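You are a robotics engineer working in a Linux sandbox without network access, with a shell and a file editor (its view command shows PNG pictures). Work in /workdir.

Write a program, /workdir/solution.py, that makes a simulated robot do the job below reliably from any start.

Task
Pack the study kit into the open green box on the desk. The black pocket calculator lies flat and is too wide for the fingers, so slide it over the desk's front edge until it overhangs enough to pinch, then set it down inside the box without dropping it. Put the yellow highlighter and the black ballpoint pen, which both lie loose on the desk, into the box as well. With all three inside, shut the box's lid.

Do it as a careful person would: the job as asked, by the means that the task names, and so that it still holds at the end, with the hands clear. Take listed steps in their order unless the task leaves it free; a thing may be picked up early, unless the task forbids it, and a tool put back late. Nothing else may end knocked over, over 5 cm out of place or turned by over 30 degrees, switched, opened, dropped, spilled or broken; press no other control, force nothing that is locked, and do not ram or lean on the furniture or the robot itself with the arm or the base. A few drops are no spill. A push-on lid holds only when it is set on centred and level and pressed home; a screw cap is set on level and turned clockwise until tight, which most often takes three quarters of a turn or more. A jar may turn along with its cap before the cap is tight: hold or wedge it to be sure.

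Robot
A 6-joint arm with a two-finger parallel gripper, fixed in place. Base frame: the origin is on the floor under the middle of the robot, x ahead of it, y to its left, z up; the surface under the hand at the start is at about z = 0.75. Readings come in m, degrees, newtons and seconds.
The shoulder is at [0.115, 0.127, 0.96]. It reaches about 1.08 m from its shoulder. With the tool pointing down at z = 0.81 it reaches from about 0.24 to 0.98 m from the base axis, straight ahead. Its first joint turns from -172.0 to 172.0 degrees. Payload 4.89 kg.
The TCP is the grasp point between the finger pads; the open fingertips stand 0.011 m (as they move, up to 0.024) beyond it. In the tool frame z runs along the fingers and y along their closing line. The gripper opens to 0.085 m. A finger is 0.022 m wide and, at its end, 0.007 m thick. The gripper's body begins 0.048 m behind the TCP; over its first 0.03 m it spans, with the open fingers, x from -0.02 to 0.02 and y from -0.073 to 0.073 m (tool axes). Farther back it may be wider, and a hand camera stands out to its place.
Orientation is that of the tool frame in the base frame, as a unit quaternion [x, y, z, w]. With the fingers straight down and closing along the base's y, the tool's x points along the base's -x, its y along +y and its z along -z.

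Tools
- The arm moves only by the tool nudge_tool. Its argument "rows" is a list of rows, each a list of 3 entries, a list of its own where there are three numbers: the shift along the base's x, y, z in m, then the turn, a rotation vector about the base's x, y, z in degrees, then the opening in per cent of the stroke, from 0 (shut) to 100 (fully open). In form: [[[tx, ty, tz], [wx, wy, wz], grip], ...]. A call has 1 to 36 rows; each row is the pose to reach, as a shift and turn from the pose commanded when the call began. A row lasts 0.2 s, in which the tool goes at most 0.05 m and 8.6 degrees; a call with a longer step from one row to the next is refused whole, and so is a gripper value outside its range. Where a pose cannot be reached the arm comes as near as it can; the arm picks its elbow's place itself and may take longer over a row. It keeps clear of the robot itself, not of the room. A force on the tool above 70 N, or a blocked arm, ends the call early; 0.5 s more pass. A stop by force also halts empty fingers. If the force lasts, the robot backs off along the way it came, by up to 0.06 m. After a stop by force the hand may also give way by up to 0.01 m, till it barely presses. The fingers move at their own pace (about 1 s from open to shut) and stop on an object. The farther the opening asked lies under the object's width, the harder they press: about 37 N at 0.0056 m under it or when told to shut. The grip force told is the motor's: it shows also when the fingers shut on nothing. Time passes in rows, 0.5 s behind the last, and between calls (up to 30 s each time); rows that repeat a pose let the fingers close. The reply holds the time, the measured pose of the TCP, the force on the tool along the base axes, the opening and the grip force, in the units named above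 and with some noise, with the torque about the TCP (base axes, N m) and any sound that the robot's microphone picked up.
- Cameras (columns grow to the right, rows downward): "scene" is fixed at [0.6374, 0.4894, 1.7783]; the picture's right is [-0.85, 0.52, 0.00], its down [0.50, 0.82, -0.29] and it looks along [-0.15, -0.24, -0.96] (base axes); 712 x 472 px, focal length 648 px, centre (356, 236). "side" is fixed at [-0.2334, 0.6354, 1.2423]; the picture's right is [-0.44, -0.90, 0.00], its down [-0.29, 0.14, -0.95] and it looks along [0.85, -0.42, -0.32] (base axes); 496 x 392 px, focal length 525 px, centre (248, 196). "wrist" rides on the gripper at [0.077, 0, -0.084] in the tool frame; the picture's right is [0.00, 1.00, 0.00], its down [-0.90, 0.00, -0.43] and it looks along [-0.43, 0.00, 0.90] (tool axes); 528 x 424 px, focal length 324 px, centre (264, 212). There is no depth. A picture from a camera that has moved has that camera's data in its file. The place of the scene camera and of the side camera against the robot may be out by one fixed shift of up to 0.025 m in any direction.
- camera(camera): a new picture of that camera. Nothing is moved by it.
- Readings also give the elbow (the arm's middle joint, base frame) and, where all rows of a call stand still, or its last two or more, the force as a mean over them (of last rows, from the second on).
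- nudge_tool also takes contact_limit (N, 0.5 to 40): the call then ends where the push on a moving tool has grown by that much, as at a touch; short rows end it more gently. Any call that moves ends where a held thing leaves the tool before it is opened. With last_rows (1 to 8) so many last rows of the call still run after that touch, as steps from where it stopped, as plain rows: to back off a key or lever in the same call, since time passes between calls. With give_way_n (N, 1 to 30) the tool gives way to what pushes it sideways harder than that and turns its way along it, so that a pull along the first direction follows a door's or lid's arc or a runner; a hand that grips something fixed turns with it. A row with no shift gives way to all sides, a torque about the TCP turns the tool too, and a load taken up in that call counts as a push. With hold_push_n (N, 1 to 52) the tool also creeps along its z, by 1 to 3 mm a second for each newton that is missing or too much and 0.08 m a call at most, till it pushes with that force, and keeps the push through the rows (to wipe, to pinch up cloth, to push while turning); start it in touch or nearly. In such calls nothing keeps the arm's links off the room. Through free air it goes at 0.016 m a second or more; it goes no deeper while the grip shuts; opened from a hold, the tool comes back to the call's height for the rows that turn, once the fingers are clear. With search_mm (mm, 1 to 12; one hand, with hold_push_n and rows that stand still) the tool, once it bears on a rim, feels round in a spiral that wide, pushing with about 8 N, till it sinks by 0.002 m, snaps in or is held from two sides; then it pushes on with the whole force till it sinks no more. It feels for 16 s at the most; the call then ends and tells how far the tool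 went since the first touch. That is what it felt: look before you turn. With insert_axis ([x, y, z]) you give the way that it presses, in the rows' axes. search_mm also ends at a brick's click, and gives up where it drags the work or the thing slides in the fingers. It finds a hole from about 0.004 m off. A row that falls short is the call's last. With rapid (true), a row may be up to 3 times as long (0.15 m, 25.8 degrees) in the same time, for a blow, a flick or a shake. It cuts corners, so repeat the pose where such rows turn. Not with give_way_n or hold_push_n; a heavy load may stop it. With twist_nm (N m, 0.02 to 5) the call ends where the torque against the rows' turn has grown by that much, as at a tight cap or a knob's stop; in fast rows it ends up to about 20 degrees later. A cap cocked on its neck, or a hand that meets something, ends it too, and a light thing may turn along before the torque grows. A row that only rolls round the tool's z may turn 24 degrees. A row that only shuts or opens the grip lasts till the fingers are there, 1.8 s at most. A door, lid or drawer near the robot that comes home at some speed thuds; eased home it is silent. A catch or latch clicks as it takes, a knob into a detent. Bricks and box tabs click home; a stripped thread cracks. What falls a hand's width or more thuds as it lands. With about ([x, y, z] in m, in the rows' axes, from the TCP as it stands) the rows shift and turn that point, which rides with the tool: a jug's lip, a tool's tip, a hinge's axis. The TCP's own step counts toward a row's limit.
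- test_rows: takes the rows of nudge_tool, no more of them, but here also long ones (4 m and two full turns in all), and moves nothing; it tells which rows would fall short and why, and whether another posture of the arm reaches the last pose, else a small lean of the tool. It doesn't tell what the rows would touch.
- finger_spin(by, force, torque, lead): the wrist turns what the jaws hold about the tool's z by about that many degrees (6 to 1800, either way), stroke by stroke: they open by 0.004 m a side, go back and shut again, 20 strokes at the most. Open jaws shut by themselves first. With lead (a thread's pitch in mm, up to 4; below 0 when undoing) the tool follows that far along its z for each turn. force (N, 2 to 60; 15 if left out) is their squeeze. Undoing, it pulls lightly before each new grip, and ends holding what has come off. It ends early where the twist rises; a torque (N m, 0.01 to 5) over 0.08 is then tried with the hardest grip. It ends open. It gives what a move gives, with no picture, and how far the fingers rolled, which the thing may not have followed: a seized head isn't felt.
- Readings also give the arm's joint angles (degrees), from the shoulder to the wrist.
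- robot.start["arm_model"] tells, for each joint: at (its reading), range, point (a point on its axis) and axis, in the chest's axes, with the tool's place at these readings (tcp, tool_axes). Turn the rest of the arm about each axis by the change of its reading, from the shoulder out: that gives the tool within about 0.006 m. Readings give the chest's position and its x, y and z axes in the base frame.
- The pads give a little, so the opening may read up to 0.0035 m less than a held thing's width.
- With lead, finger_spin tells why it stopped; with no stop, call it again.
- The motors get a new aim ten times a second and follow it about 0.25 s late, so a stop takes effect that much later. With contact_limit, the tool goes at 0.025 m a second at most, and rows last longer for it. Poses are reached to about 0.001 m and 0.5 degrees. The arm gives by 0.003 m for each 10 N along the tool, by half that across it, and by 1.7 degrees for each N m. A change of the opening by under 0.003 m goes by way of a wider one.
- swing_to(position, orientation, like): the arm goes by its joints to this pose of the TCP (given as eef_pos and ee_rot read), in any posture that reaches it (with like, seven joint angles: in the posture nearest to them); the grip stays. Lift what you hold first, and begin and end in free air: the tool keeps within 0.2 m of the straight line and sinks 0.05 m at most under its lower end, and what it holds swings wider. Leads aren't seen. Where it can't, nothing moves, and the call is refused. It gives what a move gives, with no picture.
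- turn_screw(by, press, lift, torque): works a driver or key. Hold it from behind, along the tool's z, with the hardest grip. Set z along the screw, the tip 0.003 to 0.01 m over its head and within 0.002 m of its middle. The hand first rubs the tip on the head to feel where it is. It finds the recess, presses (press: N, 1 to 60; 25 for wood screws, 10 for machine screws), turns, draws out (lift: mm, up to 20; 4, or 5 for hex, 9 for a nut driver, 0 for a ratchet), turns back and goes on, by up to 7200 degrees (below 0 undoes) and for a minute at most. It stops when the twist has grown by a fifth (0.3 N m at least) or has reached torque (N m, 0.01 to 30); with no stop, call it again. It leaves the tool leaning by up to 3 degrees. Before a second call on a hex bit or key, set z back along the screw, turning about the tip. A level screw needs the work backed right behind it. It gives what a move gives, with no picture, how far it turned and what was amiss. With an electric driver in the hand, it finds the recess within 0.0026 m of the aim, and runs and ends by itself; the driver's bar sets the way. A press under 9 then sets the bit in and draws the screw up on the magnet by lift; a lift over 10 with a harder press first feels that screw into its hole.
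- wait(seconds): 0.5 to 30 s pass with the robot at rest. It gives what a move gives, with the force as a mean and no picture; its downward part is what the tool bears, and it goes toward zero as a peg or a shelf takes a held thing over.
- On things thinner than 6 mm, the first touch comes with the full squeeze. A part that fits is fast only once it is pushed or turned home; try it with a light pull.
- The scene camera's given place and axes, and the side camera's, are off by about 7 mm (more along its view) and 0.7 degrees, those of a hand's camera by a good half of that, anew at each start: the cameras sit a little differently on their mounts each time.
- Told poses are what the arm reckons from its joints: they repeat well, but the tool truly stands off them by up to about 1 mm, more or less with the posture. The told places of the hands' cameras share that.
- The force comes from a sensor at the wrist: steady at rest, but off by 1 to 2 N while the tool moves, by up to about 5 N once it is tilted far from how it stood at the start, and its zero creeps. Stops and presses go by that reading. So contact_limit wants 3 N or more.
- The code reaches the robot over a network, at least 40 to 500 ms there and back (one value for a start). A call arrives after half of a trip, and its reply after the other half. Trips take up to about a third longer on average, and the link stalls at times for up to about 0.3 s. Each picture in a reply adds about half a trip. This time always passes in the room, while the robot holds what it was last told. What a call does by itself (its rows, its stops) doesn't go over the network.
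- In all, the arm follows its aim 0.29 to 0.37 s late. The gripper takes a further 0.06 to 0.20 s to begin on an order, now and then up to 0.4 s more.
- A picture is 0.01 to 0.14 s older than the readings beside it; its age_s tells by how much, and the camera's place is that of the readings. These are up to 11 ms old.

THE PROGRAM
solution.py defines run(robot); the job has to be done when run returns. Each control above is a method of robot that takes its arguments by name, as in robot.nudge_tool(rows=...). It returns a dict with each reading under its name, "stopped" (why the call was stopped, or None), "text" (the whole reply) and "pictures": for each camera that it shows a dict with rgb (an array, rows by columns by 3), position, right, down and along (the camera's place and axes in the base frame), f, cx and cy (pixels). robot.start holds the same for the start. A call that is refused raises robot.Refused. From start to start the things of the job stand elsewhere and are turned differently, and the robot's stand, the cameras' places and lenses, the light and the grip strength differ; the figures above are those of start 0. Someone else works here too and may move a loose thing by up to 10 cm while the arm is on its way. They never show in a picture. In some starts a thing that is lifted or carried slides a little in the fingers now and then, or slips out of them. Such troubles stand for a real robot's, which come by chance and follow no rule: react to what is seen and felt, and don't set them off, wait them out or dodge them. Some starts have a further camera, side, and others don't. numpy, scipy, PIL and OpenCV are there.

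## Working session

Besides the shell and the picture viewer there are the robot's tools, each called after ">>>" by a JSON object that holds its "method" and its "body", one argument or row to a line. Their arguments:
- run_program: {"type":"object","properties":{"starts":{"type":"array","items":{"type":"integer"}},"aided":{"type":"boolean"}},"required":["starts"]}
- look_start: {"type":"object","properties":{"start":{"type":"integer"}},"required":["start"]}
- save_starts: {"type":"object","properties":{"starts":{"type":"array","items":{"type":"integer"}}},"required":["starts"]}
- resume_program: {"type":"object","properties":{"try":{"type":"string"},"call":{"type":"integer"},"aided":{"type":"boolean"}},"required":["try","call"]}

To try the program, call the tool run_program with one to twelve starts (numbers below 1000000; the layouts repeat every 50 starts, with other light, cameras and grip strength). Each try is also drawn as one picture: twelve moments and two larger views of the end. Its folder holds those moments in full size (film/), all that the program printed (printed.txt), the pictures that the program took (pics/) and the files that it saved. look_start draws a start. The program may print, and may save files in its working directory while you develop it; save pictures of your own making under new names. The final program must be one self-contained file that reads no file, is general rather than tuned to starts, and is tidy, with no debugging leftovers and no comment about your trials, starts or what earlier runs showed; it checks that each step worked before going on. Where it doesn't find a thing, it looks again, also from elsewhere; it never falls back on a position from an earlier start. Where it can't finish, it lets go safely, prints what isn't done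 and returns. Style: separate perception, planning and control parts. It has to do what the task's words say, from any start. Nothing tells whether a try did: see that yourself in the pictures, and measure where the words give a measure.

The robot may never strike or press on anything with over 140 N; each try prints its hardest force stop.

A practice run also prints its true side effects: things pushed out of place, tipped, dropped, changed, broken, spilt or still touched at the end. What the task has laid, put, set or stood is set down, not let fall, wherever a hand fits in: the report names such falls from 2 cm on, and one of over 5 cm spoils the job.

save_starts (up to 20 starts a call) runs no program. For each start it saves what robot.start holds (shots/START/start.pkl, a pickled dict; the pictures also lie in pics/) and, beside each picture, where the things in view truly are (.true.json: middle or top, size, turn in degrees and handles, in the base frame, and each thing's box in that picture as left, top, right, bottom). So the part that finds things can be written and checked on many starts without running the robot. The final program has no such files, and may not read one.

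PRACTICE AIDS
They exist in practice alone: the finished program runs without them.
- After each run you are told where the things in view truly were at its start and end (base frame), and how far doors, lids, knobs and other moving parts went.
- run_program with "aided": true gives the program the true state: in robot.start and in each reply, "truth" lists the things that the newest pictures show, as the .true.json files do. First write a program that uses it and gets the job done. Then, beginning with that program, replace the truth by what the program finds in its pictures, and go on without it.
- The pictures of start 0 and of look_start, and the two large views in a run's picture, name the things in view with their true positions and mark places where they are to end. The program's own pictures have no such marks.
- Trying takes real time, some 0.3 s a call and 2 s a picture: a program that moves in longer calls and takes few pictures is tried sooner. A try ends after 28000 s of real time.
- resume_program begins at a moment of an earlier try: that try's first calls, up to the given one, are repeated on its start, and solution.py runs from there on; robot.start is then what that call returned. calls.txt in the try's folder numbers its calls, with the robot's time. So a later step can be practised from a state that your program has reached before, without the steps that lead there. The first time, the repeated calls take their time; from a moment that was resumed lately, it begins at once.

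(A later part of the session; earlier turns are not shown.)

```bash
cd /workdir && cat src/d_ctl.py src/z_dev.py; cat dev/rep.py
```

```text
# --------------------------------------------------------------------------------------
# Control
# --------------------------------------------------------------------------------------

class Trouble(Exception):
    """A step didn't work."""


class Missing(Trouble):
    """A thing wasn't found."""


class Arm:
    """Moves the tool through poses and keeps track of what was commanded."""

    ROWS_PER_CALL = 36

    def __init__(self, robot):
        self.robot = robot
        self.reading = robot.start
        self.pose = self.measured
        self.opening = min(self.width, STROKE)

    @property
    def measured(self):
        return Pose(np.array(self.reading["eef_pos"], float),
                    Rotation.from_quat(self.reading["ee_rot"]).as_matrix())

    @property
    def width(self):
        return self.reading["grip_width"]

    @property
    def flipped(self):
        return self.reading["joint angles"][5] < 0

    @property
    def holding(self):
        return self.opening == 0.0 and self.width > 0.003

    def _rows(self, steps):
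        return [[(step.pose.position - self.pose.position).tolist(),
                 Rotation.from_matrix(step.pose.axes @ self.pose.axes.T).as_rotvec(degrees=True).tolist(),
                 float(np.clip(100 * step.opening / STROKE, 0, 100))] for step in steps]

    def follow(self, steps, **options):
        """Runs one row for each step. Gives why the arm stopped early, or None."""
        for first in range(0, len(steps), self.ROWS_PER_CALL):
            part = steps[first:first + self.ROWS_PER_CALL]
            self.reading = self.robot.nudge_tool(rows=self._rows(part), **options)
            trace(self, part)  #DEV
            if self.reading["stopped"]:
                self.pose = self.measured
                self.opening = part[0].opening if part[0].opening == part[-1].opening else self.width
                return self.reading["stopped"]
            self.pose, self.opening = part[-1].pose, part[-1].opening
        return None

    def line(self, poses, stride, spin=7.0, opening=None):
        """Steps along straight lines through poses, which ease in at the start and out at the end."""
        opening = self.opening if opening is None else opening
        poses = [self.pose, *poses]
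        legs = [(b.position - a.position, Rotation.from_matrix(b.axes @ a.axes.T).as_rotvec(degrees=True))
                for a, b in zip(poses, poses[1:])]
        steps = []
        for index, (start, (shift, twist)) in enumerate(zip(poses, legs)):
            count = int(np.ceil(max(np.linalg.norm(shift) / stride, np.linalg.norm(twist) / spin, 1e-3)))
            ease = [0.25, 0.6] if np.linalg.norm(shift) / count > 0.008 else []
            lengths = (ease if index == 0 else []) + [1.0] * count + (ease[::-1] if index == len(legs) - 1 else [])
            steps += [Step(Pose(start.position + share * shift, turn(twist, share) @ start.axes), opening)
                      for share in np.cumsum(lengths) / sum(lengths)]
        return steps

    def perform(self, steps, **options):
        """Runs steps that nothing should stop."""
        stopped = self.follow(steps, **options)
        if stopped:
            raise Trouble(f"the arm was {stopped}")

    def move(self, *poses, stride=0.04, spin=7.0, opening=None):
        """Goes through free air and comes to rest."""
        steps = self.line(poses, stride, spin, opening)
        self.perform(steps + steps[-1:])
        self.pose = self.measured
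        if np.linalg.norm(self.pose.position - poses[-1].position) > 0.015:
            raise Trouble("the arm fell short of its aim")

    def feel(self, pose, stride=0.002, limit=4.0):
        """Goes slowly toward a pose. Tells whether it touched something on the way."""
        return self.follow(self.line([pose], stride), contact_limit=limit) is not None

    def press(self, poses, force, stride=0.008, spin=4.0):
        """Goes through poses while it bears down with a force."""
        self.follow([Step(self.pose, self.opening)] * 5, hold_push_n=force)
        for pose in poses:
            self.perform(self.line([pose], stride, spin), hold_push_n=force)

    def grip(self, opening):
        """Sets the fingers and waits for them. Gives the width that they reach."""
        self.follow([Step(self.pose, opening)] * 3)
        return self.width

    def can_reach(self, poses):
        reply = self.robot.test_rows(rows=self._rows([Step(pose, self.opening) for pose in poses]))
        log('  test', reply["text"][:150])  #DEV
        return "every row is in reach" in reply["text"]

    def swing(self, pose, like):
        self.reading = self.robot.swing_to(position=pose.position.tolist(), like=list(like),
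                                           orientation=Rotation.from_matrix(pose.axes).as_quat().tolist())
        trace(self, [])  #DEV
        self.pose = self.measured
        if self.reading["stopped"]:
            raise Trouble(f"the arm was {self.reading['stopped']}")


class Packer:
    """The job, step by step."""

    TRIES = 5
    LOOKOUTS = [(0.60, 0.22, 0.0), (0.60, 0.45, 0.0), (0.64, -0.05, 0.0), (0.66, 0.2, 60.0), (0.5, 0.2, -60.0)]
    TURNING_PLACE = np.array([0.48, 0.15, 1.12])
    UPRIGHT_WRIST = (0, -10, 0, 105, 95, 90, 90)
    FLIPPED_WRIST = (0, -15, 0, 120, 0, -90, -90)

    def __init__(self, robot):
        self.robot = robot
        self.arm = Arm(robot)
        self.mounting = None
        self.box = None
        self.box_view = None
        self.edge = None
        self.before = {}
        self.way_back = []

    # Looking

    def look(self):
        picture = self.robot.camera(camera="wrist")["pictures"]["wrist"]
        keep(self, picture)  #DEV
        return View(picture, np.zeros(6) if self.mounting is None else self.mounting,
                    finger_solids(self.arm.measured, self.arm.width))

    def travel(self, pose, opening=STROKE):
        """Takes the empty hand to a pose: straight if the box leaves room, else over it."""
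        steps = self.arm.line([pose], 0.02, opening=opening)
        if self.box and min(box_clearance(self.box, hand_points(step)) for step in steps) > 0.025:
            self.arm.move(pose, opening=opening)
            return
        start, end = (p.shifted(max(0.0, TRAVEL_Z - p.position[2]) * Z) for p in (self.arm.pose, pose))
        if start.position[2] > self.arm.pose.position[2] + 0.01:
            self.arm.move(start)
        self.arm.move(end, pose, opening=opening)

    def look_at(self, frame, distance, yaw=0.0, tilt=0.0):
        self.travel(viewpoint(frame.origin, distance, yaw, tilt))
        return self.look()

    def search(self, name, find, first=0):
        """Looks from one lookout after the other till find(view, near) gives something."""
        for x, y, yaw in self.LOOKOUTS[first:] + self.LOOKOUTS[:first]:
            near = Frame(x, y, 0.0)
            found = find(self.look_at(near, 0.5, yaw), near)
            if found is not None:
                return found
        raise Missing(f"the {name} wasn't found")

    def calibrate(self):
        """Measures how the hand camera sits on its mount, with the calculator's keys as the target."""
        def sight(view, near):
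            marks = find_face(view, near, 0.3)
            return None if marks is None else (view.picture, marks)

        self.box = self.search("box", lambda view, near: find_box(view), first=1)
        sightings = [self.search("calculator", sight)]
        spot, _ = frame_of_marks(View(sightings[0][0]), sightings[0][1])
        for distance, yaw in ((0.39, -75.0), (0.39, 75.0), (0.24, 20.0)):
            sightings.append(sight(self.look_at(spot, distance, yaw), spot))
        if None in sightings:
            raise Trouble("the calculator was lost from view")
        mounting, misfit = solve_mounting(sightings)
        log('mounting', (mounting * 1000).round(1), misfit)  #DEV
        if misfit > 0.8:
            raise Trouble("the views of the calculator don't agree")
        self.mounting = mounting

    def locate_box(self):
        """Measures the box from straight above, where its outline is its rim."""
        for _ in range(4):
            aim = self.box or self.search("box", lambda view, near: find_box(view), first=1)
            self.box_view = self.look_at(aim.frame.moved(-0.02), 0.41, aim.frame.yaw, 8.0)
            self.box = find_box(self.box_view, aim)
            log('box', self.box)  #DEV
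            if self.box and self.box.frame.distance(aim.frame) < 0.02:
                return self.box
        raise Trouble("the box couldn't be measured")

    def locate_calculator(self, near):
        """Measures the calculator and the desk's edge from above."""
        view = self.look_at(near, 0.3, 0.0, 20.0)
        self.edge = find_desk_edge(view, Frame(near.x, near.y, 0.0), 0.3) or self.edge
        calculator = find_calculator(view, near, 0.16, self.edge)
        log('calc', calculator, 'edge', self.edge)  #DEV
        if calculator is None or self.edge is None:
            raise Trouble("the calculator and the desk's edge weren't both seen")
        return calculator

    def on_desk(self, frame):
        """Whether a place lies on the desk and outside the box."""
        inside = (abs(self.box.frame.to_local(frame.origin)[:2]) < (BOX_DEPTH / 2, BOX_LENGTH / 2)).all()
        return not inside and (self.edge is None or 0.0 < self.edge.to_local(frame.origin)[0] < 0.4)

    # The calculator

    def drag(self, calculator, *frames):
        """Presses both fingertips on the calculator and slides it through frames.

        Does nothing if, at the touch, it isn't where it was. Gives where it should now lie.
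        """
        arm = self.arm
        touch, *way = plan_drag([calculator, *frames], self.edge, self.box)
        self.travel(touch.shifted(0.10 * Z))
        arm.move(touch.shifted(0.022 * Z))
        touched = arm.feel(touch.shifted(-0.006 * Z), stride=0.003)
        early = arm.pose.position[2] - touch.position[2]
        seen = find_calculator(self.look(), calculator, 0.05, self.edge)
        log('  close', seen)  #DEV
        log('NOTE press %.1f' % (1000 * early), seen and '%.1f/%.1f' % (1000 * seen.distance(calculator), wrap(seen.yaw - calculator.yaw, 180)), np.round(DBG, 2))  #DEV
        if not (touched and early < 0.005 and lies_at(seen, calculator)):
            arm.move(touch.shifted(0.12 * Z))
            return calculator
        arm.press([pose.shifted(early * Z) for pose in way], 9.0)
        arm.move(arm.pose.shifted(0.02 * Z), stride=0.006)
        arm.move(arm.pose.shifted(0.09 * Z))
        return frames[-1]

    def slide_to_edge(self):
        """Turns the calculator square to the desk's edge and slides it out till it overhangs."""
        def survey(view, near):
            self.edge = find_desk_edge(view, near, 0.35) or self.edge
            calculator = find_calculator(view, near, 0.35, self.edge)
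            if calculator is None or not self.on_desk(calculator):
                return None
            rods = [find_rod(view, rod, calculator, 0.25, self.on_desk) for rod in (HIGHLIGHTER, PEN)]
            return calculator, [frame for frame in rods if frame]

        calculator, rods = self.search("calculator", survey)
        log('rods', rods)  #DEV
        for _ in range(8):
            calculator = self.locate_calculator(calculator)
            inward = self.edge.to_local(calculator.origin)[0]
            askew = abs(wrap(calculator.yaw - self.edge.yaw, 180))
            if askew < 4 and -0.003 < CALC_WIDTH / 2 - inward - OVERHANG < 0.006:
                return calculator
            spot, turned, goal = plan_slide(calculator, self.edge, self.box, rods)
            way = [spot, turned] if askew > 10 else [turned, goal] if inward > 0.05 else [goal]
            calculator = self.drag(calculator, *way)
        raise Trouble("the calculator didn't come to overhang the edge")

    def set_wrist(self, flipped):
        """Only with its wrist flipped does the arm hold the tool level so near its own base."""
        if self.arm.flipped != flipped:
            upright, level = (Pose(self.TURNING_PLACE, forward(0.0, pitch)) for pitch in (90.0, 20.0))
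            self.travel(upright if flipped else level)
            self.arm.swing(*((level, self.FLIPPED_WRIST) if flipped else (upright, self.UPRIGHT_WRIST)))

    def choose_leans(self, calculator):
        """The least sideways leans of the tool with which the pinch and the laying down are in reach."""
        for lean in (0.0, -10.0, 10.0, -18.0, 20.0, -26.0, -34.0):
            pinch, depth = plan_pinch(calculator, self.edge, lean)
            before = pinch.shifted(-(depth + 0.018) * pinch.axes[:, 2])
            way = [before.shifted(0.12 * Z), before.shifted(0.06 * Z), before, pinch,
                   *plan_carry(pinch, depth, lean, self.edge, self.box)]
            if self.arm.can_reach(way):
                for last_lean in (0.0, 12.0, 24.0, 34.0, 42.0):
                    if self.arm.can_reach(way + [s.pose for s in plan_lay_down(self.box, depth, lean, last_lean - 3)[3::4]]):
                        return lean, last_lean
        raise Trouble("no level pinch is in reach")

    def pinch_calculator(self, calculator):
        """Takes the overhang with one finger under it. Gives the pinch, its depth and the leans."""
        arm = self.arm
        self.set_wrist(True)
        lean, last_lean = self.choose_leans(calculator)
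        pinch, _ = plan_pinch(calculator, self.edge, lean)
        arm.move(Pose(pinch.position + 0.12 * Z, forward(self.edge.yaw, 55.0, lean)), opening=0.07)
        seen = find_calculator(self.look(), calculator, 0.05, self.edge)
        log('leans', lean, last_lean, 'flipped', seen)  #DEV
        if not lies_at(seen, calculator):
            raise Trouble("the calculator is no longer at the edge")
        pinch, depth = plan_pinch(calculator, self.edge, lean)
        before = pinch.shifted(-(depth + 0.012) * pinch.axes[:, 2])
        arm.move(before.shifted(0.07 * Z), before, opening=0.04)
        if arm.feel(pinch, stride=0.004):
            raise Trouble("a finger met something short of the pinch")
        arm.grip(0.02)
        self.way_back = [pinch]
        if not CALC_THICK - 0.005 < arm.grip(0.0) < CALC_THICK + 0.004:
            raise Trouble("the pinch missed the calculator")
        return pinch, depth, lean, last_lean

    def pack_calculator(self):
        arm = self.arm
        self.set_wrist(False)
        if self.mounting is None:
            self.calibrate()
        if self.calculator_in_box():
            return
        pinch, depth, lean, last_lean = self.pinch_calculator(self.slide_to_edge())

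        lifted, inward, raised, above, landing = plan_carry(pinch, depth, lean, self.edge, self.box)
        arm.move(lifted, inward, stride=0.012)
        self.way_back = [raised, inward, lifted, pinch]
        arm.move(raised, above, stride=0.03, spin=6.0)
        self.way_back.insert(0, above)
        self.look(); extra(self)  #DEV
        arm.feel(landing.shifted(-0.008 * Z), stride=0.004, limit=3.0)
        early = arm.pose.position[2] - landing.position[2]
        log('early', early)  #DEV
        self.look(); extra(self)  #DEV
        if not arm.holding:
            raise Trouble("the calculator slipped out")
        if early > 0.03:
            raise Trouble("the calculator met something over the box's floor")
        arm.perform(plan_lay_down(self.box, depth - early / sin(SET_DOWN_PITCH), lean, last_lean))
        arm.move(arm.pose.shifted(-0.02 * arm.pose.axes[:, 2]), stride=0.004)
        arm.move(*plan_way_out(self.box, arm.pose, last_lean))
        self.set_wrist(False)
        if not self.calculator_in_box():
            raise Trouble("the calculator isn't seen in the box")

    def calculator_in_box(self):
        self.locate_box()
        return calculator_in_box(self.box_view, self.box)

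    # The pens

    def pick_rod(self, rod):
        arm = self.arm
        frame = self.search(rod.name, lambda view, near: find_rod(view, rod, near, 0.3, self.on_desk), first=2)
        for _ in range(4):
            log(rod.name, frame)  #DEV
            yaw = plan_rod_yaw(frame, self.box)
            self.travel(rod_pose(frame, yaw, 0.10), opening=0.05)
            arm.move(rod_pose(frame, yaw, 0.05))
            aim, frame = frame, find_rod(self.look(), rod, frame, 0.05, self.on_desk)
            if frame is None:
                raise Trouble(f"the {rod.name} is no longer where it was")
            if frame.distance(aim) < 0.015 and abs(wrap(frame.yaw - aim.yaw, 180)) < 8:
                break
        log('  close', frame)  #DEV
        yaw += wrap(frame.yaw - yaw, 180)
        arm.move(rod_pose(frame, yaw, 0.018), opening=rod.thick + 0.018)
        if not arm.feel(rod_pose(frame, yaw, 0.003), stride=0.003, limit=3.0):
            arm.feel(rod_pose(frame, yaw, -0.004), stride=0.001, limit=3.0)
        log('NOTE touch %.1f' % (1000 * (arm.pose.position[2] - rod_pose(frame, yaw, 0.0).position[2])))  #DEV
        arm.perform([Step(arm.pose.shifted(0.0007 * Z), arm.opening)])
        self.way_back = [arm.pose]
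        if not rod.thick - 0.003 < arm.grip(0.0) < rod.thick + 0.006:
            raise Trouble(f"the fingers missed the {rod.name}")
        if not held_by_middle(self.look(), rod, Frame(frame.x, frame.y, yaw)):
            raise Trouble(f"the fingers missed the middle of the {rod.name}")

    def rod_in_box(self, rod):
        self.locate_box()
        return rod_in_box(rod, self.box_view, self.box, *self.before[rod])

    def pack_rod(self, rod, lane):
        arm = self.arm
        self.set_wrist(False)
        if rod not in self.before:
            self.locate_box()
            self.before[rod] = self.box_view, self.box
        try:
            self.pick_rod(rod)
        except Missing:
            if self.rod_in_box(rod):
                return
            raise

        box, picked, release = self.box, arm.pose, rod.thick + 0.008
        spot, yaw, roll = box.frame.moved(lane), box.frame.yaw + 90.0, plan_rod_roll(box, lane, release)
        above = rod_pose(box.frame.moved(-0.01), yaw, BOX_HEIGHT + 0.025, roll)
        way = plan_rod_carry(box, picked, above)
        self.way_back = [way[0], picked.shifted(0.02 * Z), picked]
        arm.move(*way, stride=0.03)
        self.way_back = way[:0:-1] + self.way_back
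        self.look(); extra(self)  #DEV
        if not arm.feel(rod_pose(spot, yaw, 0.05, roll), stride=0.005):
            arm.feel(rod_pose(spot, yaw, 0.002, roll), stride=0.003, limit=3.0)
        height = arm.pose.position[2] - rod_pose(spot, yaw, 0.0, roll).position[2]
        log('rod down', height, roll)  #DEV
        if not arm.holding:
            raise Trouble(f"the {rod.name} slipped out")
        if height > 0.055:
            raise Trouble(f"the {rod.name} met something over the box's floor")
        arm.grip(release)
        self.look()  #DEV
        arm.move(rod_pose(spot, yaw, 0.055, roll), above, stride=0.015)
        if not self.rod_in_box(rod):
            raise Trouble(f"the {rod.name} isn't seen in the box")

    # The lid

    def shut_lid(self):
        arm = self.arm
        if self.locate_box().lid < LID_SHUT:
            return
        for lean in (0.0, 12.0, 24.0, -12.0, 36.0):
            before, arc, off = plan_lid(self.box, lean)
            home = off.shifted(-0.035 * Z)
            if arm.can_reach([step.pose for step in [before] + arc[::3]] + [home]):
                break
        else:
            raise Trouble("the lid is out of reach")
        self.travel(before.pose, before.opening)
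        if arm.feel(arc[0].pose, stride=0.005, limit=3.0):
            raise Trouble("a finger met the lid's edge")
        arm.perform(arc)
        self.look()  #DEV
        arm.move(off, stride=0.002)
        arm.feel(home)
        arm.move(arm.pose.shifted(0.005 * Z - 0.05 * arm.pose.axes[:, 2]), stride=0.01)
        if self.locate_box().lid > LID_SHUT:
            raise Trouble("the lid isn't shut")

    # Recovery

    def get_clear(self):
        """Puts back what the hand still holds, backs it out and raises it."""
        arm = self.arm
        if arm.holding:
            *way, place = self.way_back
            if way:
                arm.move(*way, stride=0.02)
                arm.feel(place)
            arm.grip(arm.width + 0.02)
        if arm.pose.position[2] < TRAVEL_Z - 0.01:
            arm.follow(arm.line([arm.pose.shifted(-0.045 * arm.pose.axes[:, 2])], 0.008))
            rise = arm.pose.shifted((TRAVEL_Z - arm.pose.position[2]) * Z)
            arm.follow(arm.line([rise], 0.025))

    def attempt(self, step, *arguments):
        """Tries a step several times. Tells whether it worked."""
        for _ in range(self.TRIES):
            try:
                step(*arguments)
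                return True
            except (Trouble, self.robot.Refused) as trouble:
                print(f"Trouble: {trouble}.")
                log('TROUBLE', trouble)  #DEV
            try:
                self.get_clear()
            except (Trouble, self.robot.Refused) as trouble:
                print(f"Trouble in getting clear: {trouble}.")
                self.let_go()
        return False

    def let_go(self):
        """Sets what the hand holds down where it is."""
        arm = self.arm
        if arm.holding:
            arm.feel(arm.pose.shifted((DESK_Z - arm.pose.position[2]) * Z), stride=0.005)
            arm.grip(arm.width + 0.02)
        self.get_clear()


def run(robot):
    packer = Packer(robot)
    packed = {"calculator": packer.attempt(packer.pack_calculator),
              "highlighter": packer.attempt(packer.pack_rod, HIGHLIGHTER, 0.030),
              "pen": packer.attempt(packer.pack_rod, PEN, 0.002)}
    missing = [name for name, done in packed.items() if not done]
    if missing:
        print(f"Not done: the box lacks the {' and the '.join(missing)}, so its lid is left open.")
    elif not packer.attempt(packer.shut_lid):
        print("Not done: all three things are in the box, but its lid isn't shut.")
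    else:
        print("The calculator, the highlighter and the pen are in the box, and its lid is shut.")


import pickle, re
_LOG, _KEEP = [], []
def log(*a):
    _LOG.append(re.sub(r'(\d\.\d{4})\d+', r'\1', ' '.join(str(x) for x in a).replace('np.float64', '')))
def trace(arm, part):
    l = arm.reading
    log('    t', l['time'], len(part), l['eef_pos'], 'F', l['contact_force'], 'w', l['grip_width'], l['grip_force'], 'q', [round(x) for x in l['joint angles']], (l['stopped'] or '').replace('the force on the tool changed by as much as was asked','TOUCH').split('; the commanded')[0], *[x for x in l['text'].split('\n') if 'sound' in x or 'heard' in x or 'thud' in x or 'click' in x])
def keep(p, picture):
    _KEEP.append(dict(picture=picture, mounting=p.mounting, reading={k: v for k, v in p.arm.reading.items() if k != 'pictures'}))
    log('  pic', len(_KEEP) - 1)
def extra(p):
    if 'truth' in p.robot.start and 'side' in p.robot.start['pictures']:
        p.robot.camera(camera='side')
def dump():
    pickle.dump(_KEEP, open('views.pkl', 'wb')); open('log.txt', 'w').write('\n'.join(_LOG) + '\n')
class _Spy:
    def __init__(s, r): s.r = r
    def __getattr__(s, n): return getattr(s.r, n)
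    def camera(s, camera):
        r = s.r.camera(camera=camera)
        if 'truth' in r and camera == 'wrist':
            log('      truth', *['%s %s %s %s|' % (t['name'][-6:], t['centre'], t.get('yaw', t.get('now')), t.get('tilt', '')) for t in r['truth'] if 'centre' in t and t['name'] in ('calculator', 'keepsake box', 'keepsake box lid', 'highlighter', 'ballpoint pen')])
        return r
_run = run
def run(robot):
    try: _run(_Spy(robot))
    finally: dump()
import sys,re,glob,os
import numpy as np
for d in sorted(sum([glob.glob('/workdir/runs/'+a+'*') for a in sys.argv[1:]],[]),key=lambda s:(s.split('_start')[0],int(s.split('_start')[1]))):
    if not os.path.exists(d+'/log.txt'): print(d,'no log'); continue
    L=open(d+'/log.txt').read().split('\n'); out=[]; t=0; fmax=0
    for l in L:
        m=re.match(r'\s+t ([\d.]+) .* F \[(.*?)\]',l)
        if m:
            t=float(m[1])
            if 'heard' in l: out.append('%s@%d'%(l.split('heard:')[1].strip(),t))
            if 'stopped' in l and 'TOUCH' not in l: out.append('STOP@%d(%s)'%(t,l.split('stopped')[1][:70]))
        if l.startswith('TROUBLE'): out.append('%s@%d'%(l[:90],t))
        if l.startswith('mounting'): out.append('mis '+l.split()[-1][:4])
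        if l.startswith('leans'): out.append('lean '+'/'.join(l.split()[1:3]))
        if l.startswith('early'): out.append(l)
        if l.startswith('rod down'): out.append('rod '+' '.join(l.split()[2:]))
        if 'in-box share' in l: out.append('sh '+l.split()[-1][:4])
        if l.startswith('NOTE'): out.append(l[5:])
    n=sum(l.startswith('calc F') for l in L)
    print(os.path.basename(d),'t=%d'%t,'locs',n,'; '.join(out))
```

>>> {"method": "run_program", "body": {
  "starts": [33,27,36,30,37,39],
  "aided": true
}}

```text
start 33: the program ran to its end; ended at 245 s after 110 calls; force stops 0; side effects: none; picture: runs/013_start33/film.png
truly, at the start (base frame, m): calculator middle [0.583, 0.136, 0.756], turned 179.0 degrees; keepsake box top [0.605, 0.403, 0.753], turned 180.0 degrees; highlighter middle [0.645, 0.003, 0.757], turned -90.0 degrees; keepsake box middle [0.605, 0.403, 0.788], turned -90.0 degrees; ballpoint pen middle [0.652, -0.147, 0.754], turned -90.0 degrees; keepsake box lid middle [0.706, 0.403, 0.896], turned to 105.0 degrees (shut 0.0, open 105.0)
truly, at the end (base frame, m): calculator middle [0.632, 0.405, 0.76], turned 180.0 degrees; highlighter middle [0.64, 0.399, 0.773], turned 0.0 degrees; keepsake box middle [0.608, 0.403, 0.788], turned -90.0 degrees; ballpoint pen middle [0.61, 0.401, 0.77], turned 0.0 degrees; keepsake box lid middle [0.608, 0.403, 0.833], turned to -0.0 degrees (shut 0.0, open 105.0); lid middle [0.766, 0.605, 0.923], turned -90.0 degrees; lamp head middle [0.86, 0.545, 1.206], turned to 0.0 degrees (shut 0.0, open 60.0); water bottle middle [0.766, 0.605, 0.839], turned -90.0 degrees; enter key middle [0.842, 0.482, 0.774], slid to -0.0 (shut 0.0, open 0.003); laptop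 middle [0.861, 0.208, 0.821], turned -90.0 degrees; flask middle [0.768, 0.695, 0.841], turned -90.0 degrees; laptop stand middle [0.855, 0.208, 0.797], turned -90.0 degrees; laptop lid middle [0.982, 0.208, 0.991], turned to 114.0 degrees (shut 0.0, open 114.0)
truly, parts that move: keepsake box lid turns from 0 (shut) to 105 (open) degrees: 105 at the start, -0 to 105 on the way, -0 at the end; lamp head turns from 0 (shut) to 60 (open) degrees: 0 at the start, 0 to 0 on the way, 0 at the end; bear charm turns from 0 (shut) to 70 (open) degrees: -0 at the start, -0 to -0 on the way, -0 at the end; laptop lid turns from 0 (shut) to 114 (open) degrees: 114 at the start, 114 to 114 on the way, 114 at the end; laptop power button slides from 0 (shut) to 2 (open) mm: -0 at the start, -0 to -0 on the way, -0 at the end; left mouse button slides from 0 (shut) to 1 (open) mm: -0 at the start, -0 to -0 on the way, -0 at the end; enter key slides from 0 (shut) to 3 (open) mm: -0 at the start, -0 to -0 on the way, -0 at the end; space key slides from 0 (shut) to 3 (open) mm: -0 at the start, -0 to -0 on the way, -0 at the end
The calculator, the highlighter and the pen are in the box, and its lid is shut.

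start 27: the program ran to its end; ended at 262 s after 121 calls; force stops 0; side effects: none; picture: runs/013_start27/film.png
truly, at the start (base frame, m): calculator middle [0.528, 0.226, 0.756], turned -138.0 degrees; keepsake box top [0.555, 0.453, 0.753], turned 180.0 degrees; highlighter middle [0.595, 0.053, 0.757], turned -90.0 degrees; keepsake box middle [0.555, 0.453, 0.788], turned -90.0 degrees; ballpoint pen middle [0.602, -0.097, 0.754], turned -90.0 degrees; keepsake box lid middle [0.656, 0.453, 0.896], turned to 105.0 degrees (shut 0.0, open 105.0); fan rotor middle [0.474, -0.372, 0.838], turned to -0.0 degrees (shut 0.0, open 360.0); desk fan middle [0.477, -0.372, 0.809], turned -90.0 degrees
truly, at the end (base frame, m): calculator middle [0.581, 0.456, 0.76], turned -178.0 degrees; highlighter middle [0.588, 0.45, 0.773], turned 1.0 degrees; keepsake box middle [0.557, 0.453, 0.788], turned -90.0 degrees; ballpoint pen middle [0.56, 0.45, 0.77], turned 1.0 degrees; keepsake box lid middle [0.557, 0.453, 0.833], turned to -0.0 degrees (shut 0.0, open 105.0); lid middle [0.716, 0.655, 0.923], turned -90.0 degrees; lamp head middle [0.81, 0.596, 1.206], turned to 0.0 degrees (shut 0.0, open 60.0); water bottle middle [0.716, 0.655, 0.839], turned -90.0 degrees; lid middle [0.718, 0.745, 0.92], turned -90.0 degrees; enter key middle [0.792, 0.532, 0.774], slid to -0.0 (shut 0.0, open 0.003); glue bottle middle [0.47, 0.835, 1.108], turned 0.0 degrees; lid middle [0.47, 0.835, 1.161], turned 0.0 degrees; laptop middle [0.811, 0.258, 0.821], turned -90.0 degrees; flask middle [0.718, 0.745, 0.841], turned -90.0 degrees; laptop stand middle [0.805, 0.258, 0.797], turned -90.0 degrees; laptop lid middle [0.932, 0.258, 0.991], turned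 to 114.0 degrees (shut 0.0, open 114.0)
truly, parts that move: keepsake box lid turns from 0 (shut) to 105 (open) degrees: 105 at the start, -0 to 105 on the way, -0 at the end; fan rotor turns from 0 (shut) to 360 (open) degrees: -0 at the start, -0 to -0 on the way, -0 at the end; lamp head turns from 0 (shut) to 60 (open) degrees: 0 at the start, 0 to 0 on the way, 0 at the end; laptop lid turns from 0 (shut) to 114 (open) degrees: 114 at the start, 114 to 114 on the way, 114 at the end; laptop power button slides from 0 (shut) to 2 (open) mm: -0 at the start, -0 to -0 on the way, -0 at the end; enter key slides from 0 (shut) to 3 (open) mm: -0 at the start, -0 to -0 on the way, -0 at the end; left mouse button slides from 0 (shut) to 1 (open) mm: -0 at the start, -0 to -0 on the way, -0 at the end; lamp button slides from 0 (shut) to 2 (open) mm: -0 at the start, -0 to -0 on the way, -0 at the end
The calculator, the highlighter and the pen are in the box, and its lid is shut.

start 36: the program ran to its end; ended at 299 s after 121 calls; force stops 0; side effects: none; picture: runs/013_start36/film.png
truly, at the start (base frame, m): calculator middle [0.585, 0.152, 0.756], turned 165.0 degrees; keepsake box top [0.605, 0.403, 0.753], turned 180.0 degrees; highlighter middle [0.645, 0.003, 0.757], turned -90.0 degrees; keepsake box middle [0.605, 0.403, 0.788], turned -90.0 degrees; ballpoint pen middle [0.652, -0.147, 0.754], turned -90.0 degrees; keepsake box lid middle [0.706, 0.403, 0.896], turned to 105.0 degrees (shut 0.0, open 105.0); glue bottle middle [0.52, 0.785, 1.108], turned 0.0 degrees
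truly, at the end (base frame, m): calculator middle [0.633, 0.405, 0.76], turned -180.0 degrees; highlighter middle [0.642, 0.398, 0.773], turned -1.0 degrees; keepsake box middle [0.608, 0.403, 0.788], turned -90.0 degrees; ballpoint pen middle [0.611, 0.399, 0.77], turned 0.0 degrees; keepsake box lid middle [0.608, 0.403, 0.833], turned to -0.0 degrees (shut 0.0, open 105.0); lid middle [0.766, 0.605, 0.923], turned -90.0 degrees; lamp head middle [0.86, 0.545, 1.206], turned to 0.0 degrees (shut 0.0, open 60.0); water bottle middle [0.766, 0.605, 0.839], turned -90.0 degrees; enter key middle [0.842, 0.482, 0.774], slid to -0.0 (shut 0.0, open 0.003); glue bottle middle [0.52, 0.785, 1.108], turned 0.0 degrees; laptop middle [0.861, 0.208, 0.821], turned -90.0 degrees; flask middle [0.768, 0.695, 0.841], turned -90.0 degrees; laptop stand middle [0.855, 0.208, 0.797], turned -90.0 degrees; laptop lid middle [0.982, 0.208, 0.991], turned to 114.0 degrees (shut 0.0, open 114.0)
truly, parts that move: keepsake box lid turns from 0 (shut) to 105 (open) degrees: 105 at the start, -0 to 105 on the way, -0 at the end; lamp head turns from 0 (shut) to 60 (open) degrees: 0 at the start, 0 to 0 on the way, 0 at the end; laptop lid turns from 0 (shut) to 114 (open) degrees: 114 at the start, 114 to 114 on the way, 114 at the end; laptop power button slides from 0 (shut) to 2 (open) mm: -0 at the start, -0 to -0 on the way, -0 at the end; enter key slides from 0 (shut) to 3 (open) mm: -0 at the start, -0 to -0 on the way, -0 at the end; left mouse button slides from 0 (shut) to 1 (open) mm: -0 at the start, -0 to -0 on the way, -0 at the end; space key slides from 0 (shut) to 3 (open) mm: -0 at the start, -0 to -0 on the way, -0 at the end; desk drawer slides from 0 (shut) to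 320 (open) mm: 0 at the start, 0 to 0 on the way, 0 at the end
The calculator, the highlighter and the pen are in the box, and its lid is shut.

start 30: the program ran to its end; ended at 262 s after 121 calls; force stops 0; side effects: none; picture: runs/013_start30/film.png
truly, at the start (base frame, m): calculator middle [0.54, 0.206, 0.756], turned -144.0 degrees; keepsake box top [0.555, 0.453, 0.753], turned 180.0 degrees; highlighter middle [0.595, 0.053, 0.757], turned -90.0 degrees; keepsake box middle [0.555, 0.453, 0.788], turned -90.0 degrees; ballpoint pen middle [0.602, -0.097, 0.754], turned -90.0 degrees; keepsake box lid middle [0.656, 0.453, 0.896], turned to 105.0 degrees (shut 0.0, open 105.0); lid middle [0.47, 0.835, 1.161], turned 0.0 degrees; glue bottle middle [0.47, 0.835, 1.108], turned 0.0 degrees
truly, at the end (base frame, m): calculator middle [0.58, 0.455, 0.76], turned 178.0 degrees; highlighter middle [0.587, 0.45, 0.773], turned 0.0 degrees; keepsake box middle [0.557, 0.453, 0.788], turned -90.0 degrees; ballpoint pen middle [0.559, 0.451, 0.77], turned 0.0 degrees; keepsake box lid middle [0.557, 0.453, 0.833], turned to -0.0 degrees (shut 0.0, open 105.0); lid middle [0.716, 0.655, 0.923], turned -90.0 degrees; lamp head middle [0.81, 0.596, 1.206], turned to 0.0 degrees (shut 0.0, open 60.0); water bottle middle [0.716, 0.655, 0.839], turned -90.0 degrees; lid middle [0.718, 0.745, 0.92], turned -90.0 degrees; enter key middle [0.792, 0.532, 0.774], slid to -0.0 (shut 0.0, open 0.003); snack pouch middle [0.558, 0.837, 1.128], turned 0.0 degrees; glue bottle middle [0.47, 0.835, 1.108], turned 0.0 degrees; lid middle [0.47, 0.835, 1.161], turned 0.0 degrees; laptop middle [0.811, 0.258, 0.821], turned -90.0 degrees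; flask middle [0.718, 0.745, 0.841], turned -90.0 degrees; laptop stand middle [0.805, 0.258, 0.797], turned -90.0 degrees
truly, parts that move: keepsake box lid turns from 0 (shut) to 105 (open) degrees: 105 at the start, -0 to 105 on the way, -0 at the end; lamp head turns from 0 (shut) to 60 (open) degrees: 0 at the start, 0 to 0 on the way, 0 at the end; laptop lid turns from 0 (shut) to 114 (open) degrees: 114 at the start, 114 to 114 on the way, 114 at the end; laptop power button slides from 0 (shut) to 2 (open) mm: -0 at the start, -0 to -0 on the way, -0 at the end; enter key slides from 0 (shut) to 3 (open) mm: -0 at the start, -0 to -0 on the way, -0 at the end; left mouse button slides from 0 (shut) to 1 (open) mm: -0 at the start, -0 to -0 on the way, -0 at the end; space key slides from 0 (shut) to 3 (open) mm: -0 at the start, -0 to -0 on the way, -0 at the end; desk drawer slides from 0 (shut) to 320 (open) mm: 0 at the start, 0 to 0 on the way, 0 at the end
The calculator, the highlighter and the pen are in the box, and its lid is shut.

start 37: the program ran to its end; ended at 275 s after 121 calls; force stops 0; side effects: none; picture: runs/013_start37/film.png
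truly, at the start (base frame, m): calculator middle [0.537, 0.227, 0.756], turned 160.0 degrees; keepsake box top [0.555, 0.453, 0.753], turned 180.0 degrees; highlighter middle [0.595, 0.053, 0.757], turned -90.0 degrees; keepsake box middle [0.555, 0.453, 0.788], turned -90.0 degrees; ballpoint pen middle [0.602, -0.097, 0.754], turned -90.0 degrees; keepsake box lid middle [0.656, 0.453, 0.896], turned to 105.0 degrees (shut 0.0, open 105.0); laptop middle [0.811, 0.258, 0.821], turned -90.0 degrees; laptop lid middle [0.932, 0.258, 0.991], turned to 114.0 degrees (shut 0.0, open 114.0); laptop stand middle [0.805, 0.258, 0.797], turned -90.0 degrees; laptop power button middle [0.899, 0.108, 0.861], slid to -0.0 (shut 0.0, open 0.002)
truly, at the end (base frame, m): calculator middle [0.581, 0.455, 0.76], turned -180.0 degrees; keepsake box middle [0.557, 0.453, 0.788], turned -90.0 degrees; ballpoint pen middle [0.56, 0.452, 0.77], turned 1.0 degrees; keepsake box lid middle [0.557, 0.453, 0.833], turned to -0.0 degrees (shut 0.0, open 105.0); lid middle [0.716, 0.655, 0.923], turned -90.0 degrees; lamp head middle [0.81, 0.596, 1.206], turned to 0.0 degrees (shut 0.0, open 60.0); water bottle middle [0.716, 0.655, 0.839], turned -90.0 degrees; lid middle [0.718, 0.745, 0.92], turned -90.0 degrees; enter key middle [0.792, 0.532, 0.774], slid to -0.0 (shut 0.0, open 0.003); laptop middle [0.811, 0.258, 0.821], turned -90.0 degrees; flask middle [0.718, 0.745, 0.841], turned -90.0 degrees; laptop stand middle [0.805, 0.258, 0.797], turned -90.0 degrees; laptop lid middle [0.932, 0.258, 0.991], turned to 114.0 degrees (shut 0.0, open 114.0)
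truly, parts that move: keepsake box lid turns from 0 (shut) to 105 (open) degrees: 105 at the start, -0 to 105 on the way, -0 at the end; laptop lid turns from 0 (shut) to 114 (open) degrees: 114 at the start, 114 to 114 on the way, 114 at the end; laptop power button slides from 0 (shut) to 2 (open) mm: -0 at the start, -0 to -0 on the way, -0 at the end; lamp head turns from 0 (shut) to 60 (open) degrees: 0 at the start, 0 to 0 on the way, 0 at the end; enter key slides from 0 (shut) to 3 (open) mm: -0 at the start, -0 to -0 on the way, -0 at the end; left mouse button slides from 0 (shut) to 1 (open) mm: -0 at the start, -0 to -0 on the way, -0 at the end; lamp button slides from 0 (shut) to 2 (open) mm: -0 at the start, -0 to -0 on the way, -0 at the end; desk drawer slides from 0 (shut) to 320 (open) mm: 0 at the start, 0 to 0 on the way, 0 at the end
The calculator, the highlighter and the pen are in the box, and its lid is shut.

start 39: the program ran to its end; ended at 327 s after 129 calls; force stops 0; side effects: none; picture: runs/013_start39/film.png
truly, at the start (base frame, m): calculator middle [0.56, 0.267, 0.756], turned -132.0 degrees; keepsake box top [0.605, 0.503, 0.753], turned 180.0 degrees; highlighter middle [0.645, 0.103, 0.757], turned -90.0 degrees; keepsake box middle [0.605, 0.503, 0.788], turned -90.0 degrees; ballpoint pen middle [0.652, -0.047, 0.754], turned -90.0 degrees; keepsake box lid middle [0.706, 0.503, 0.896], turned to 105.0 degrees (shut 0.0, open 105.0)
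truly, at the end (base frame, m): calculator middle [0.63, 0.503, 0.76], turned -180.0 degrees; highlighter middle [0.636, 0.499, 0.773], turned 0.0 degrees; keepsake box middle [0.606, 0.503, 0.788], turned -90.0 degrees; ballpoint pen middle [0.608, 0.501, 0.77], turned 0.0 degrees; keepsake box lid middle [0.606, 0.503, 0.833], turned to -0.0 degrees (shut 0.0, open 105.0); lid middle [0.766, 0.705, 0.923], turned -90.0 degrees; lamp head middle [0.86, 0.645, 1.206], turned to 0.0 degrees (shut 0.0, open 60.0); water bottle middle [0.766, 0.705, 0.839], turned -90.0 degrees; lid middle [0.768, 0.795, 0.92], turned -90.0 degrees; enter key middle [0.842, 0.582, 0.774], slid to -0.0 (shut 0.0, open 0.003); snack pouch middle [0.608, 0.887, 1.128], turned 0.0 degrees; laptop middle [0.86, 0.308, 0.821], turned -90.0 degrees; flask middle [0.768, 0.795, 0.841], turned -90.0 degrees; laptop stand middle [0.855, 0.308, 0.797], turned -90.0 degrees; laptop lid middle [0.982, 0.308, 0.991], turned to 114.0 degrees (shut 0.0, open 114.0)
truly, parts that move: keepsake box lid turns from 0 (shut) to 105 (open) degrees: 105 at the start, -0 to 105 on the way, -0 at the end; lamp head turns from 0 (shut) to 60 (open) degrees: 0 at the start, 0 to 0 on the way, 0 at the end; laptop lid turns from 0 (shut) to 114 (open) degrees: 114 at the start, 114 to 114 on the way, 114 at the end; laptop power button slides from 0 (shut) to 2 (open) mm: -0 at the start, -0 to -0 on the way, -0 at the end; enter key slides from 0 (shut) to 3 (open) mm: -0 at the start, -0 to -0 on the way, -0 at the end; left mouse button slides from 0 (shut) to 1 (open) mm: -0 at the start, -0 to -0 on the way, -0 at the end; desk drawer slides from 0 (shut) to 320 (open) mm: 0 at the start, 0 to 0 on the way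, 0 at the end; fan rotor turns from 0 (shut) to 360 (open) degrees: -0 at the start, -0 to -0 on the way, -0 at the end
The calculator, the highlighter and the pen are in the box, and its lid is shut.
```

```bash
cd /workdir && python3 dev/rep.py 013; python3 dev/moves.py 013; grep -n "truth" runs/013_start37/log.txt | tail -5
```

```text
013_start27 t=262 locs 3 mis 0.17; press -0.7 0.5/-0.3 [0.67 0.96]; press -0.7 1.0/-0.3 [0.66 0.96]; lean 0.0/0.0; early 0.0015; touch -1.3; mid 1.00/0.00; rod 0.0188 -16.0; sh 0.99; touch -0.8; mid 1.00/0.00; rod 0.0158 0.0; sh 0.98; thud@249
013_start30 t=262 locs 3 mis 0.17; press -0.7 0.8/-0.4 [0.67 0.96]; press -0.7 0.8/-0.2 [0.65 0.96]; lean 0.0/0.0; early 0.0012; touch -1.3; mid 1.00/0.00; rod 0.0185 -16.0; sh 0.99; touch -1.1; mid 1.00/0.00; rod 0.0158 0.0; sh 0.92; thud@249
013_start33 t=244 locs 2 mis 0.20; press -0.7 0.5/-0.3 [0.61 0.97]; lean 0.0/0.0; early 0.0011; touch -1.4; mid 1.00/0.00; rod 0.0189 -16.0; sh 0.99; touch -0.6; mid 1.00/0.00; rod 0.0164 0.0; sh 0.95; thud@231
013_start36 t=297 locs 3 mis 0.16; press -1.0 0.4/-0.1 [0.59 0.96]; press -0.9 0.1/-0.2 [0.6  0.97]; lean 0.0/0.0; early 0.0001; touch -1.5; mid 1.00/0.00; rod 0.0184 -16.0; sh 1.0; touch -1.1; mid 1.00/0.00; rod 0.0162 0.0; sh 0.94; thud@283
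013_start37 t=274 locs 3 mis 0.13; press -0.6 0.5/-0.3 [0.64 0.95]; press -0.3 0.1/-0.3 [0.65 0.96]; lean 0.0/0.0; early 0.0018; touch -1.0; mid 1.00/0.00; rod 0.0191 -16.0; sh 0.99; touch -0.5; mid 1.00/0.00; rod 0.0159 0.0; sh 0.93; thud@261
013_start39 t=326 locs 4 mis 0.16; press -0.6 55.7/0.2 [0.56 0.96]; press -0.4 1.5/-0.6 [0.63 0.95]; press -0.3 1.1/-0.4 [0.61 0.96]; lean 0.0/12.0; early 0.0023; touch -1.2; mid 1.00/0.00; rod 0.0191 -16.0; sh 1.0; touch -0.7; mid 1.00/0.00; rod 0.0165 0.0; sh 0.90; thud@312
013_start27 
013_start30 
013_start33 
013_start36 
013_start37 
013_start39 
158:      truth ulator [0.581, 0.455, 0.76] -180.0 0| ighter [0.587, 0.45, 0.773] 0.0 90| ke box [0.557, 0.453, 0.788] -90.0 0| nt pen [0.56, 0.452, 0.77] 1.0 90| ox lid [0.659, 0.453, 0.896] 105.0 |
162:      truth ulator [0.581, 0.455, 0.76] -180.0 0| ighter [0.587, 0.45, 0.773] 0.0 90| ke box [0.557, 0.453, 0.788] -90.0 0| nt pen [0.56, 0.452, 0.77] 1.0 90| ox lid [0.659, 0.453, 0.896] 105.0 |
167:      truth ulator [0.581, 0.455, 0.76] -180.0 0| ighter [0.587, 0.45, 0.773] 0.0 90| ke box [0.557, 0.453, 0.788] -90.0 0| nt pen [0.56, 0.452, 0.77] 1.0 90| ox lid [0.659, 0.453, 0.896] 105.0 |
175:      truth ulator [0.581, 0.455, 0.76] -180.0 0| ighter [0.587, 0.45, 0.773] 0.0 90| ke box [0.557, 0.453, 0.788] -90.0 0| nt pen [0.56, 0.452, 0.77] 1.0 90| ox lid [0.557, 0.453, 0.833] -0.0 |
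181:      truth ulator [0.581, 0.455, 0.76] -180.0 0| ighter [0.587, 0.45, 0.773] 0.0 90| ke box [0.557, 0.453, 0.788] -90.0 0| nt pen [0.56, 0.452, 0.77] 1.0 90| ox lid [0.557, 0.453, 0.833] -0.0 |
```

```bash
cd /workdir && cat dev/moves.py; sed -n 20,75p runs/013_start39/log.txt | cut -c1-220
```

```text
import sys,re,glob,os
import numpy as np
for d in sorted(sum([glob.glob('/workdir/runs/'+a+'*') for a in sys.argv[1:]],[]),key=lambda s:(s.split('_start')[0],int(s.split('_start')[1]))):
    last={};t=0;out=[];low=False
    for l in open(d+'/log.txt'):
        m=re.match(r'\s+t ([\d.]+) \d+ (\[.*?\])',l)
        if m:
            t=float(m[1]); tcp=np.array(eval(m[2]))
            for k in last:
                if np.linalg.norm(tcp-last[k][0])<(0.06 if k!='ke box' else 0.09): last[k][3]=True
        if 'truth' in l:
            for n,c,y in re.findall(r'(ulator|ighter|ke box|nt pen) (\[.*?\]) (\S+)',l):
                c=np.array(eval(c))
                if n in last and np.linalg.norm(c-last[n][0])>0.008 and not last[n][3]: out.append(f'{n} t{last[n][2]:.0f}-{t:.0f} {last[n][0]}/{last[n][1]}->{c}/{y}')
                last[n]=[c,y,t,np.linalg.norm(tcp-c)<0.06 if t else False]
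    print(os.path.basename(d),'; '.join(out))
box Box(frame=Frame(x=(0.6050), y=(0.5028), yaw=(-0.0085)), lid=(105.5520))
   grey share 0.0
    t 35.6 13 [0.5476, 0.2201, 1.1489] F [0.0, -0.2, 0.0] w 0.0851 0.1 q [10, 4, 0, 85, 89, 90, 10] 
      truth ulator [0.56, 0.267, 0.756] -132.0 0| ighter [0.645, 0.103, 0.757] -90.0 90| ke box [0.605, 0.503, 0.788] -90.0 0| nt pen [0.652, -0.047, 0.754] -90.0 90| ox lid [0.706, 0.503, 0.896] 105.0 |
  pic 6
rods [Frame(x=(0.6486), y=(0.1013), yaw=(-0.4403)), Frame(x=(0.6539), y=(-0.0486), yaw=(-0.0165))]
    t 42.4 11 [0.6306, 0.2661, 0.9438] F [0.9, 0.6, -0.7] w 0.0851 0.1 q [11, 32, 0, 76, 88, 86, 11] 
      truth ulator [0.56, 0.267, 0.756] -132.0 0| ighter [0.645, 0.103, 0.757] -90.0 90| ke box [0.605, 0.503, 0.788] -90.0 0| nt pen [0.652, -0.047, 0.754] -90.0 90| ox lid [0.706, 0.503, 0.896] 105.0 |
  pic 7
calc Frame(x=(0.5604), y=(0.2659), yaw=-131.7470) edge Frame(x=(0.4802), y=(0.2616), yaw=(-0.1597))
    t 47.5 13 [0.5647, 0.2703, 0.8732] F [0.1, 0.0, 0.2] w 0.0851 0.0 q [15, 20, 0, 108, 128, 90, -34] 
    t 50.0 7 [0.5644, 0.2702, 0.795] F [0.2, 0.3, -0.1] w 0.0851 0.1 q [15, 28, 0, 111, 139, 90, -34] 
    t 52.9 10 [0.5648, 0.2707, 0.7726] F [-0.1, 0.6, 0.7] w 0.0851 0.4 q [15, 31, 0, 112, 142, 90, -34] stopped in row 10: TOUCH
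      truth ulator [0.573, 0.213, 0.756] -131.0 0| ighter [0.645, 0.103, 0.757] -90.0 90| ke box [0.605, 0.503, 0.788] -90.0 0| nt pen [0.652, -0.047, 0.754] -90.0 90| ox lid [0.706, 0.503, 0.896] 105.0 |
  pic 8
  close Frame(x=(0.5740), y=(0.2119), yaw=-131.5875)
NOTE press -0.6 55.7/0.2 [0.56 0.96]
    t 56.9 9 [0.5643, 0.2698, 0.8937] F [0.2, 0.1, -0.5] w 0.0851 0.1 q [15, 19, 0, 107, 125, 90, -34] 
    t 60.5 13 [0.6299, 0.2667, 0.9432] F [1.3, 0.4, -1.3] w 0.0851 0.0 q [11, 32, 0, 76, 88, 86, 11] 
      truth ulator [0.573, 0.213, 0.756] -131.0 0| ighter [0.645, 0.103, 0.757] -90.0 90| ke box [0.605, 0.503, 0.788] -90.0 0| nt pen [0.652, -0.047, 0.754] -90.0 90| ox lid [0.706, 0.503, 0.896] 105.0 |
  pic 9
calc Frame(x=(0.5732), y=(0.2119), yaw=-131.2317) edge Frame(x=(0.4803), y=(0.2617), yaw=(-0.1163))
    t 65.6 13 [0.5773, 0.2162, 0.8737] F [0.3, -0.1, 0.0] w 0.0851 0.0 q [9, 19, 0, 110, 128, 90, -40] 
    t 68.0 7 [0.577, 0.2162, 0.7949] F [0.0, 0.2, 0.0] w 0.0851 0.0 q [9, 27, 0, 113, 140, 90, -40] 
    t 71.0 10 [0.5777, 0.2162, 0.7728] F [0.2, -0.1, 0.2] w 0.0851 0.4 q [9, 30, 0, 114, 143, 90, -40] stopped in row 10: TOUCH
      truth ulator [0.573, 0.214, 0.756] -131.0 0| ighter [0.645, 0.103, 0.757] -90.0 90| ke box [0.605, 0.503, 0.788] -90.0 0| nt pen [0.652, -0.047, 0.754] -90.0 90| ox lid [0.706, 0.503, 0.896] 105.0 |
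  pic 10
  close Frame(x=(0.5741), y=(0.2131), yaw=-131.7825)
NOTE press -0.4 1.5/-0.6 [0.63 0.95]
    t 74.2 5 [0.5777, 0.2161, 0.7727] F [0.5, -1.8, 9.2] w 0.0858 0.7 q [9, 30, 0, 114, 144, 90, -40] 
    t 75.5 1 [0.5826, 0.2167, 0.7728] F [-3.1, 0.1, 11.1] w 0.0858 0.7 q [9, 30, 0, 113, 143, 90, -40] 
    t 79.1 13 [0.5859, 0.2123, 0.7726] F [0.5, -0.3, 7.8] w 0.0858 0.2 q [8, 30, 0, 113, 143, 90, 8] 
    t 81.2 5 [0.5855, 0.212, 0.7889] F [0.1, -0.1, -0.7] w 0.0851 0.0 q [8, 28, 0, 112, 140, 90, 9] 
    t 83.8 8 [0.5855, 0.2121, 0.8794] F [0.0, -0.2, -0.3] w 0.0851 0.1 q [8, 19, 0, 108, 128, 90, 9] 
    t 86.5 8 [0.6503, 0.2115, 0.9436] F [0.8, 0.3, -1.1] w 0.0851 0.0 q [7, 32, 0, 75, 87, 88, 6] 
      truth ulator [0.581, 0.214, 0.756] 180.0 0| ighter [0.645, 0.103, 0.757] -90.0 90| ke box [0.605, 0.503, 0.788] -90.0 0| nt pen [0.652, -0.047, 0.754] -90.0 90| ox lid [0.706, 0.503, 0.896] 105.0 |
  pic 11
calc Frame(x=(0.5803), y=(0.2129), yaw=179.4991) edge Frame(x=(0.4796), y=(0.2066), yaw=(-0.2618))
    t 90.5 8 [0.5861, 0.2136, 0.8733] F [0.3, -0.3, 0.0] w 0.0851 0.0 q [8, 20, 0, 109, 129, 90, 9] 
    t 93.0 7 [0.5867, 0.2128, 0.7951] F [-0.3, -0.3, 0.0] w 0.0851 0.1 q [8, 28, 0, 112, 140, 90, 9] 
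    t 95.9 10 [0.5863, 0.2127, 0.7729] F [0.4, 0.3, 0.4] w 0.0851 0.1 q [8, 30, 0, 112, 143, 90, 9] stopped in row 10: TOUCH
      truth ulator [0.581, 0.214, 0.756] 180.0 0| ighter [0.645, 0.103, 0.757] -90.0 90| ke box [0.605, 0.503, 0.788] -90.0 0| nt pen [0.652, -0.047, 0.754] -90.0 90| ox lid [0.706, 0.503, 0.896] 105.0 |
  pic 12
  close Frame(x=(0.5814), y=(0.2129), yaw=179.1165)
NOTE press -0.3 1.1/-0.4 [0.61 0.96]
    t 99.1 5 [0.5863, 0.2127, 0.7728] F [-1.8, 0.0, 7.4] w 0.0858 0.1 q [8, 30, 0, 112, 143, 90, 9] 
    t 100.3 1 [0.5863, 0.2127, 0.7728] F [0.2, -0.8, 9.2] w 0.0858 0.5 q [8, 30, 0, 112, 143, 90, 9] 
    t 103.8 12 [0.5003, 0.2236, 0.7725] F [3.5, 0.1, 9.0] w 0.0858 0.4 q [11, 24, 0, 125, 149, 90, 12] 
    t 105.8 5 [0.4979, 0.2232, 0.7884] F [0.4, 0.0, -0.4] w 0.0851 0.0 q [11, 21, 0, 125, 146, 90, 12] 
    t 108.5 8 [0.4979, 0.2232, 0.8786] F [0.4, 0.0, -0.5] w 0.0851 0.0 q [11, 10, 0, 120, 131, 90, 12] 
    t 111.1 8 [0.5623, 0.223, 0.9438] F [1.3, 0.5, -1.1] w 0.0851 0.1 q [8, 21, 0, 91, 93, 87, 8] 
      truth ulator [0.493, 0.225, 0.756] 180.0 0| ighter [0.645, 0.103, 0.757] -90.0 90| ke box [0.605, 0.503, 0.788] -90.0 0| nt pen [0.652, -0.047, 0.754] -90.0 90| ox lid [0.706, 0.503, 0.896] 105.0 |
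  pic 13
calc Frame(x=(0.4922), y=(0.2235), yaw=179.4924) edge Frame(x=(0.4796), y=(0.2066), yaw=(-0.2618))
    t 117.2 19 [0.4801, 0.1504, 1.1201] F [0.3, -0.3, -0.7] w 0.0851 0.0 q [2, -9, 0, 101, 92, 90, 92] 
    t 122.1 0 [0.4803, 0.1501, 1.1199] F [-1.8, -2.7, 2.1] w 0.0851 0.1 q [4, -20, 0, 120, -11, -94, -88] 
```

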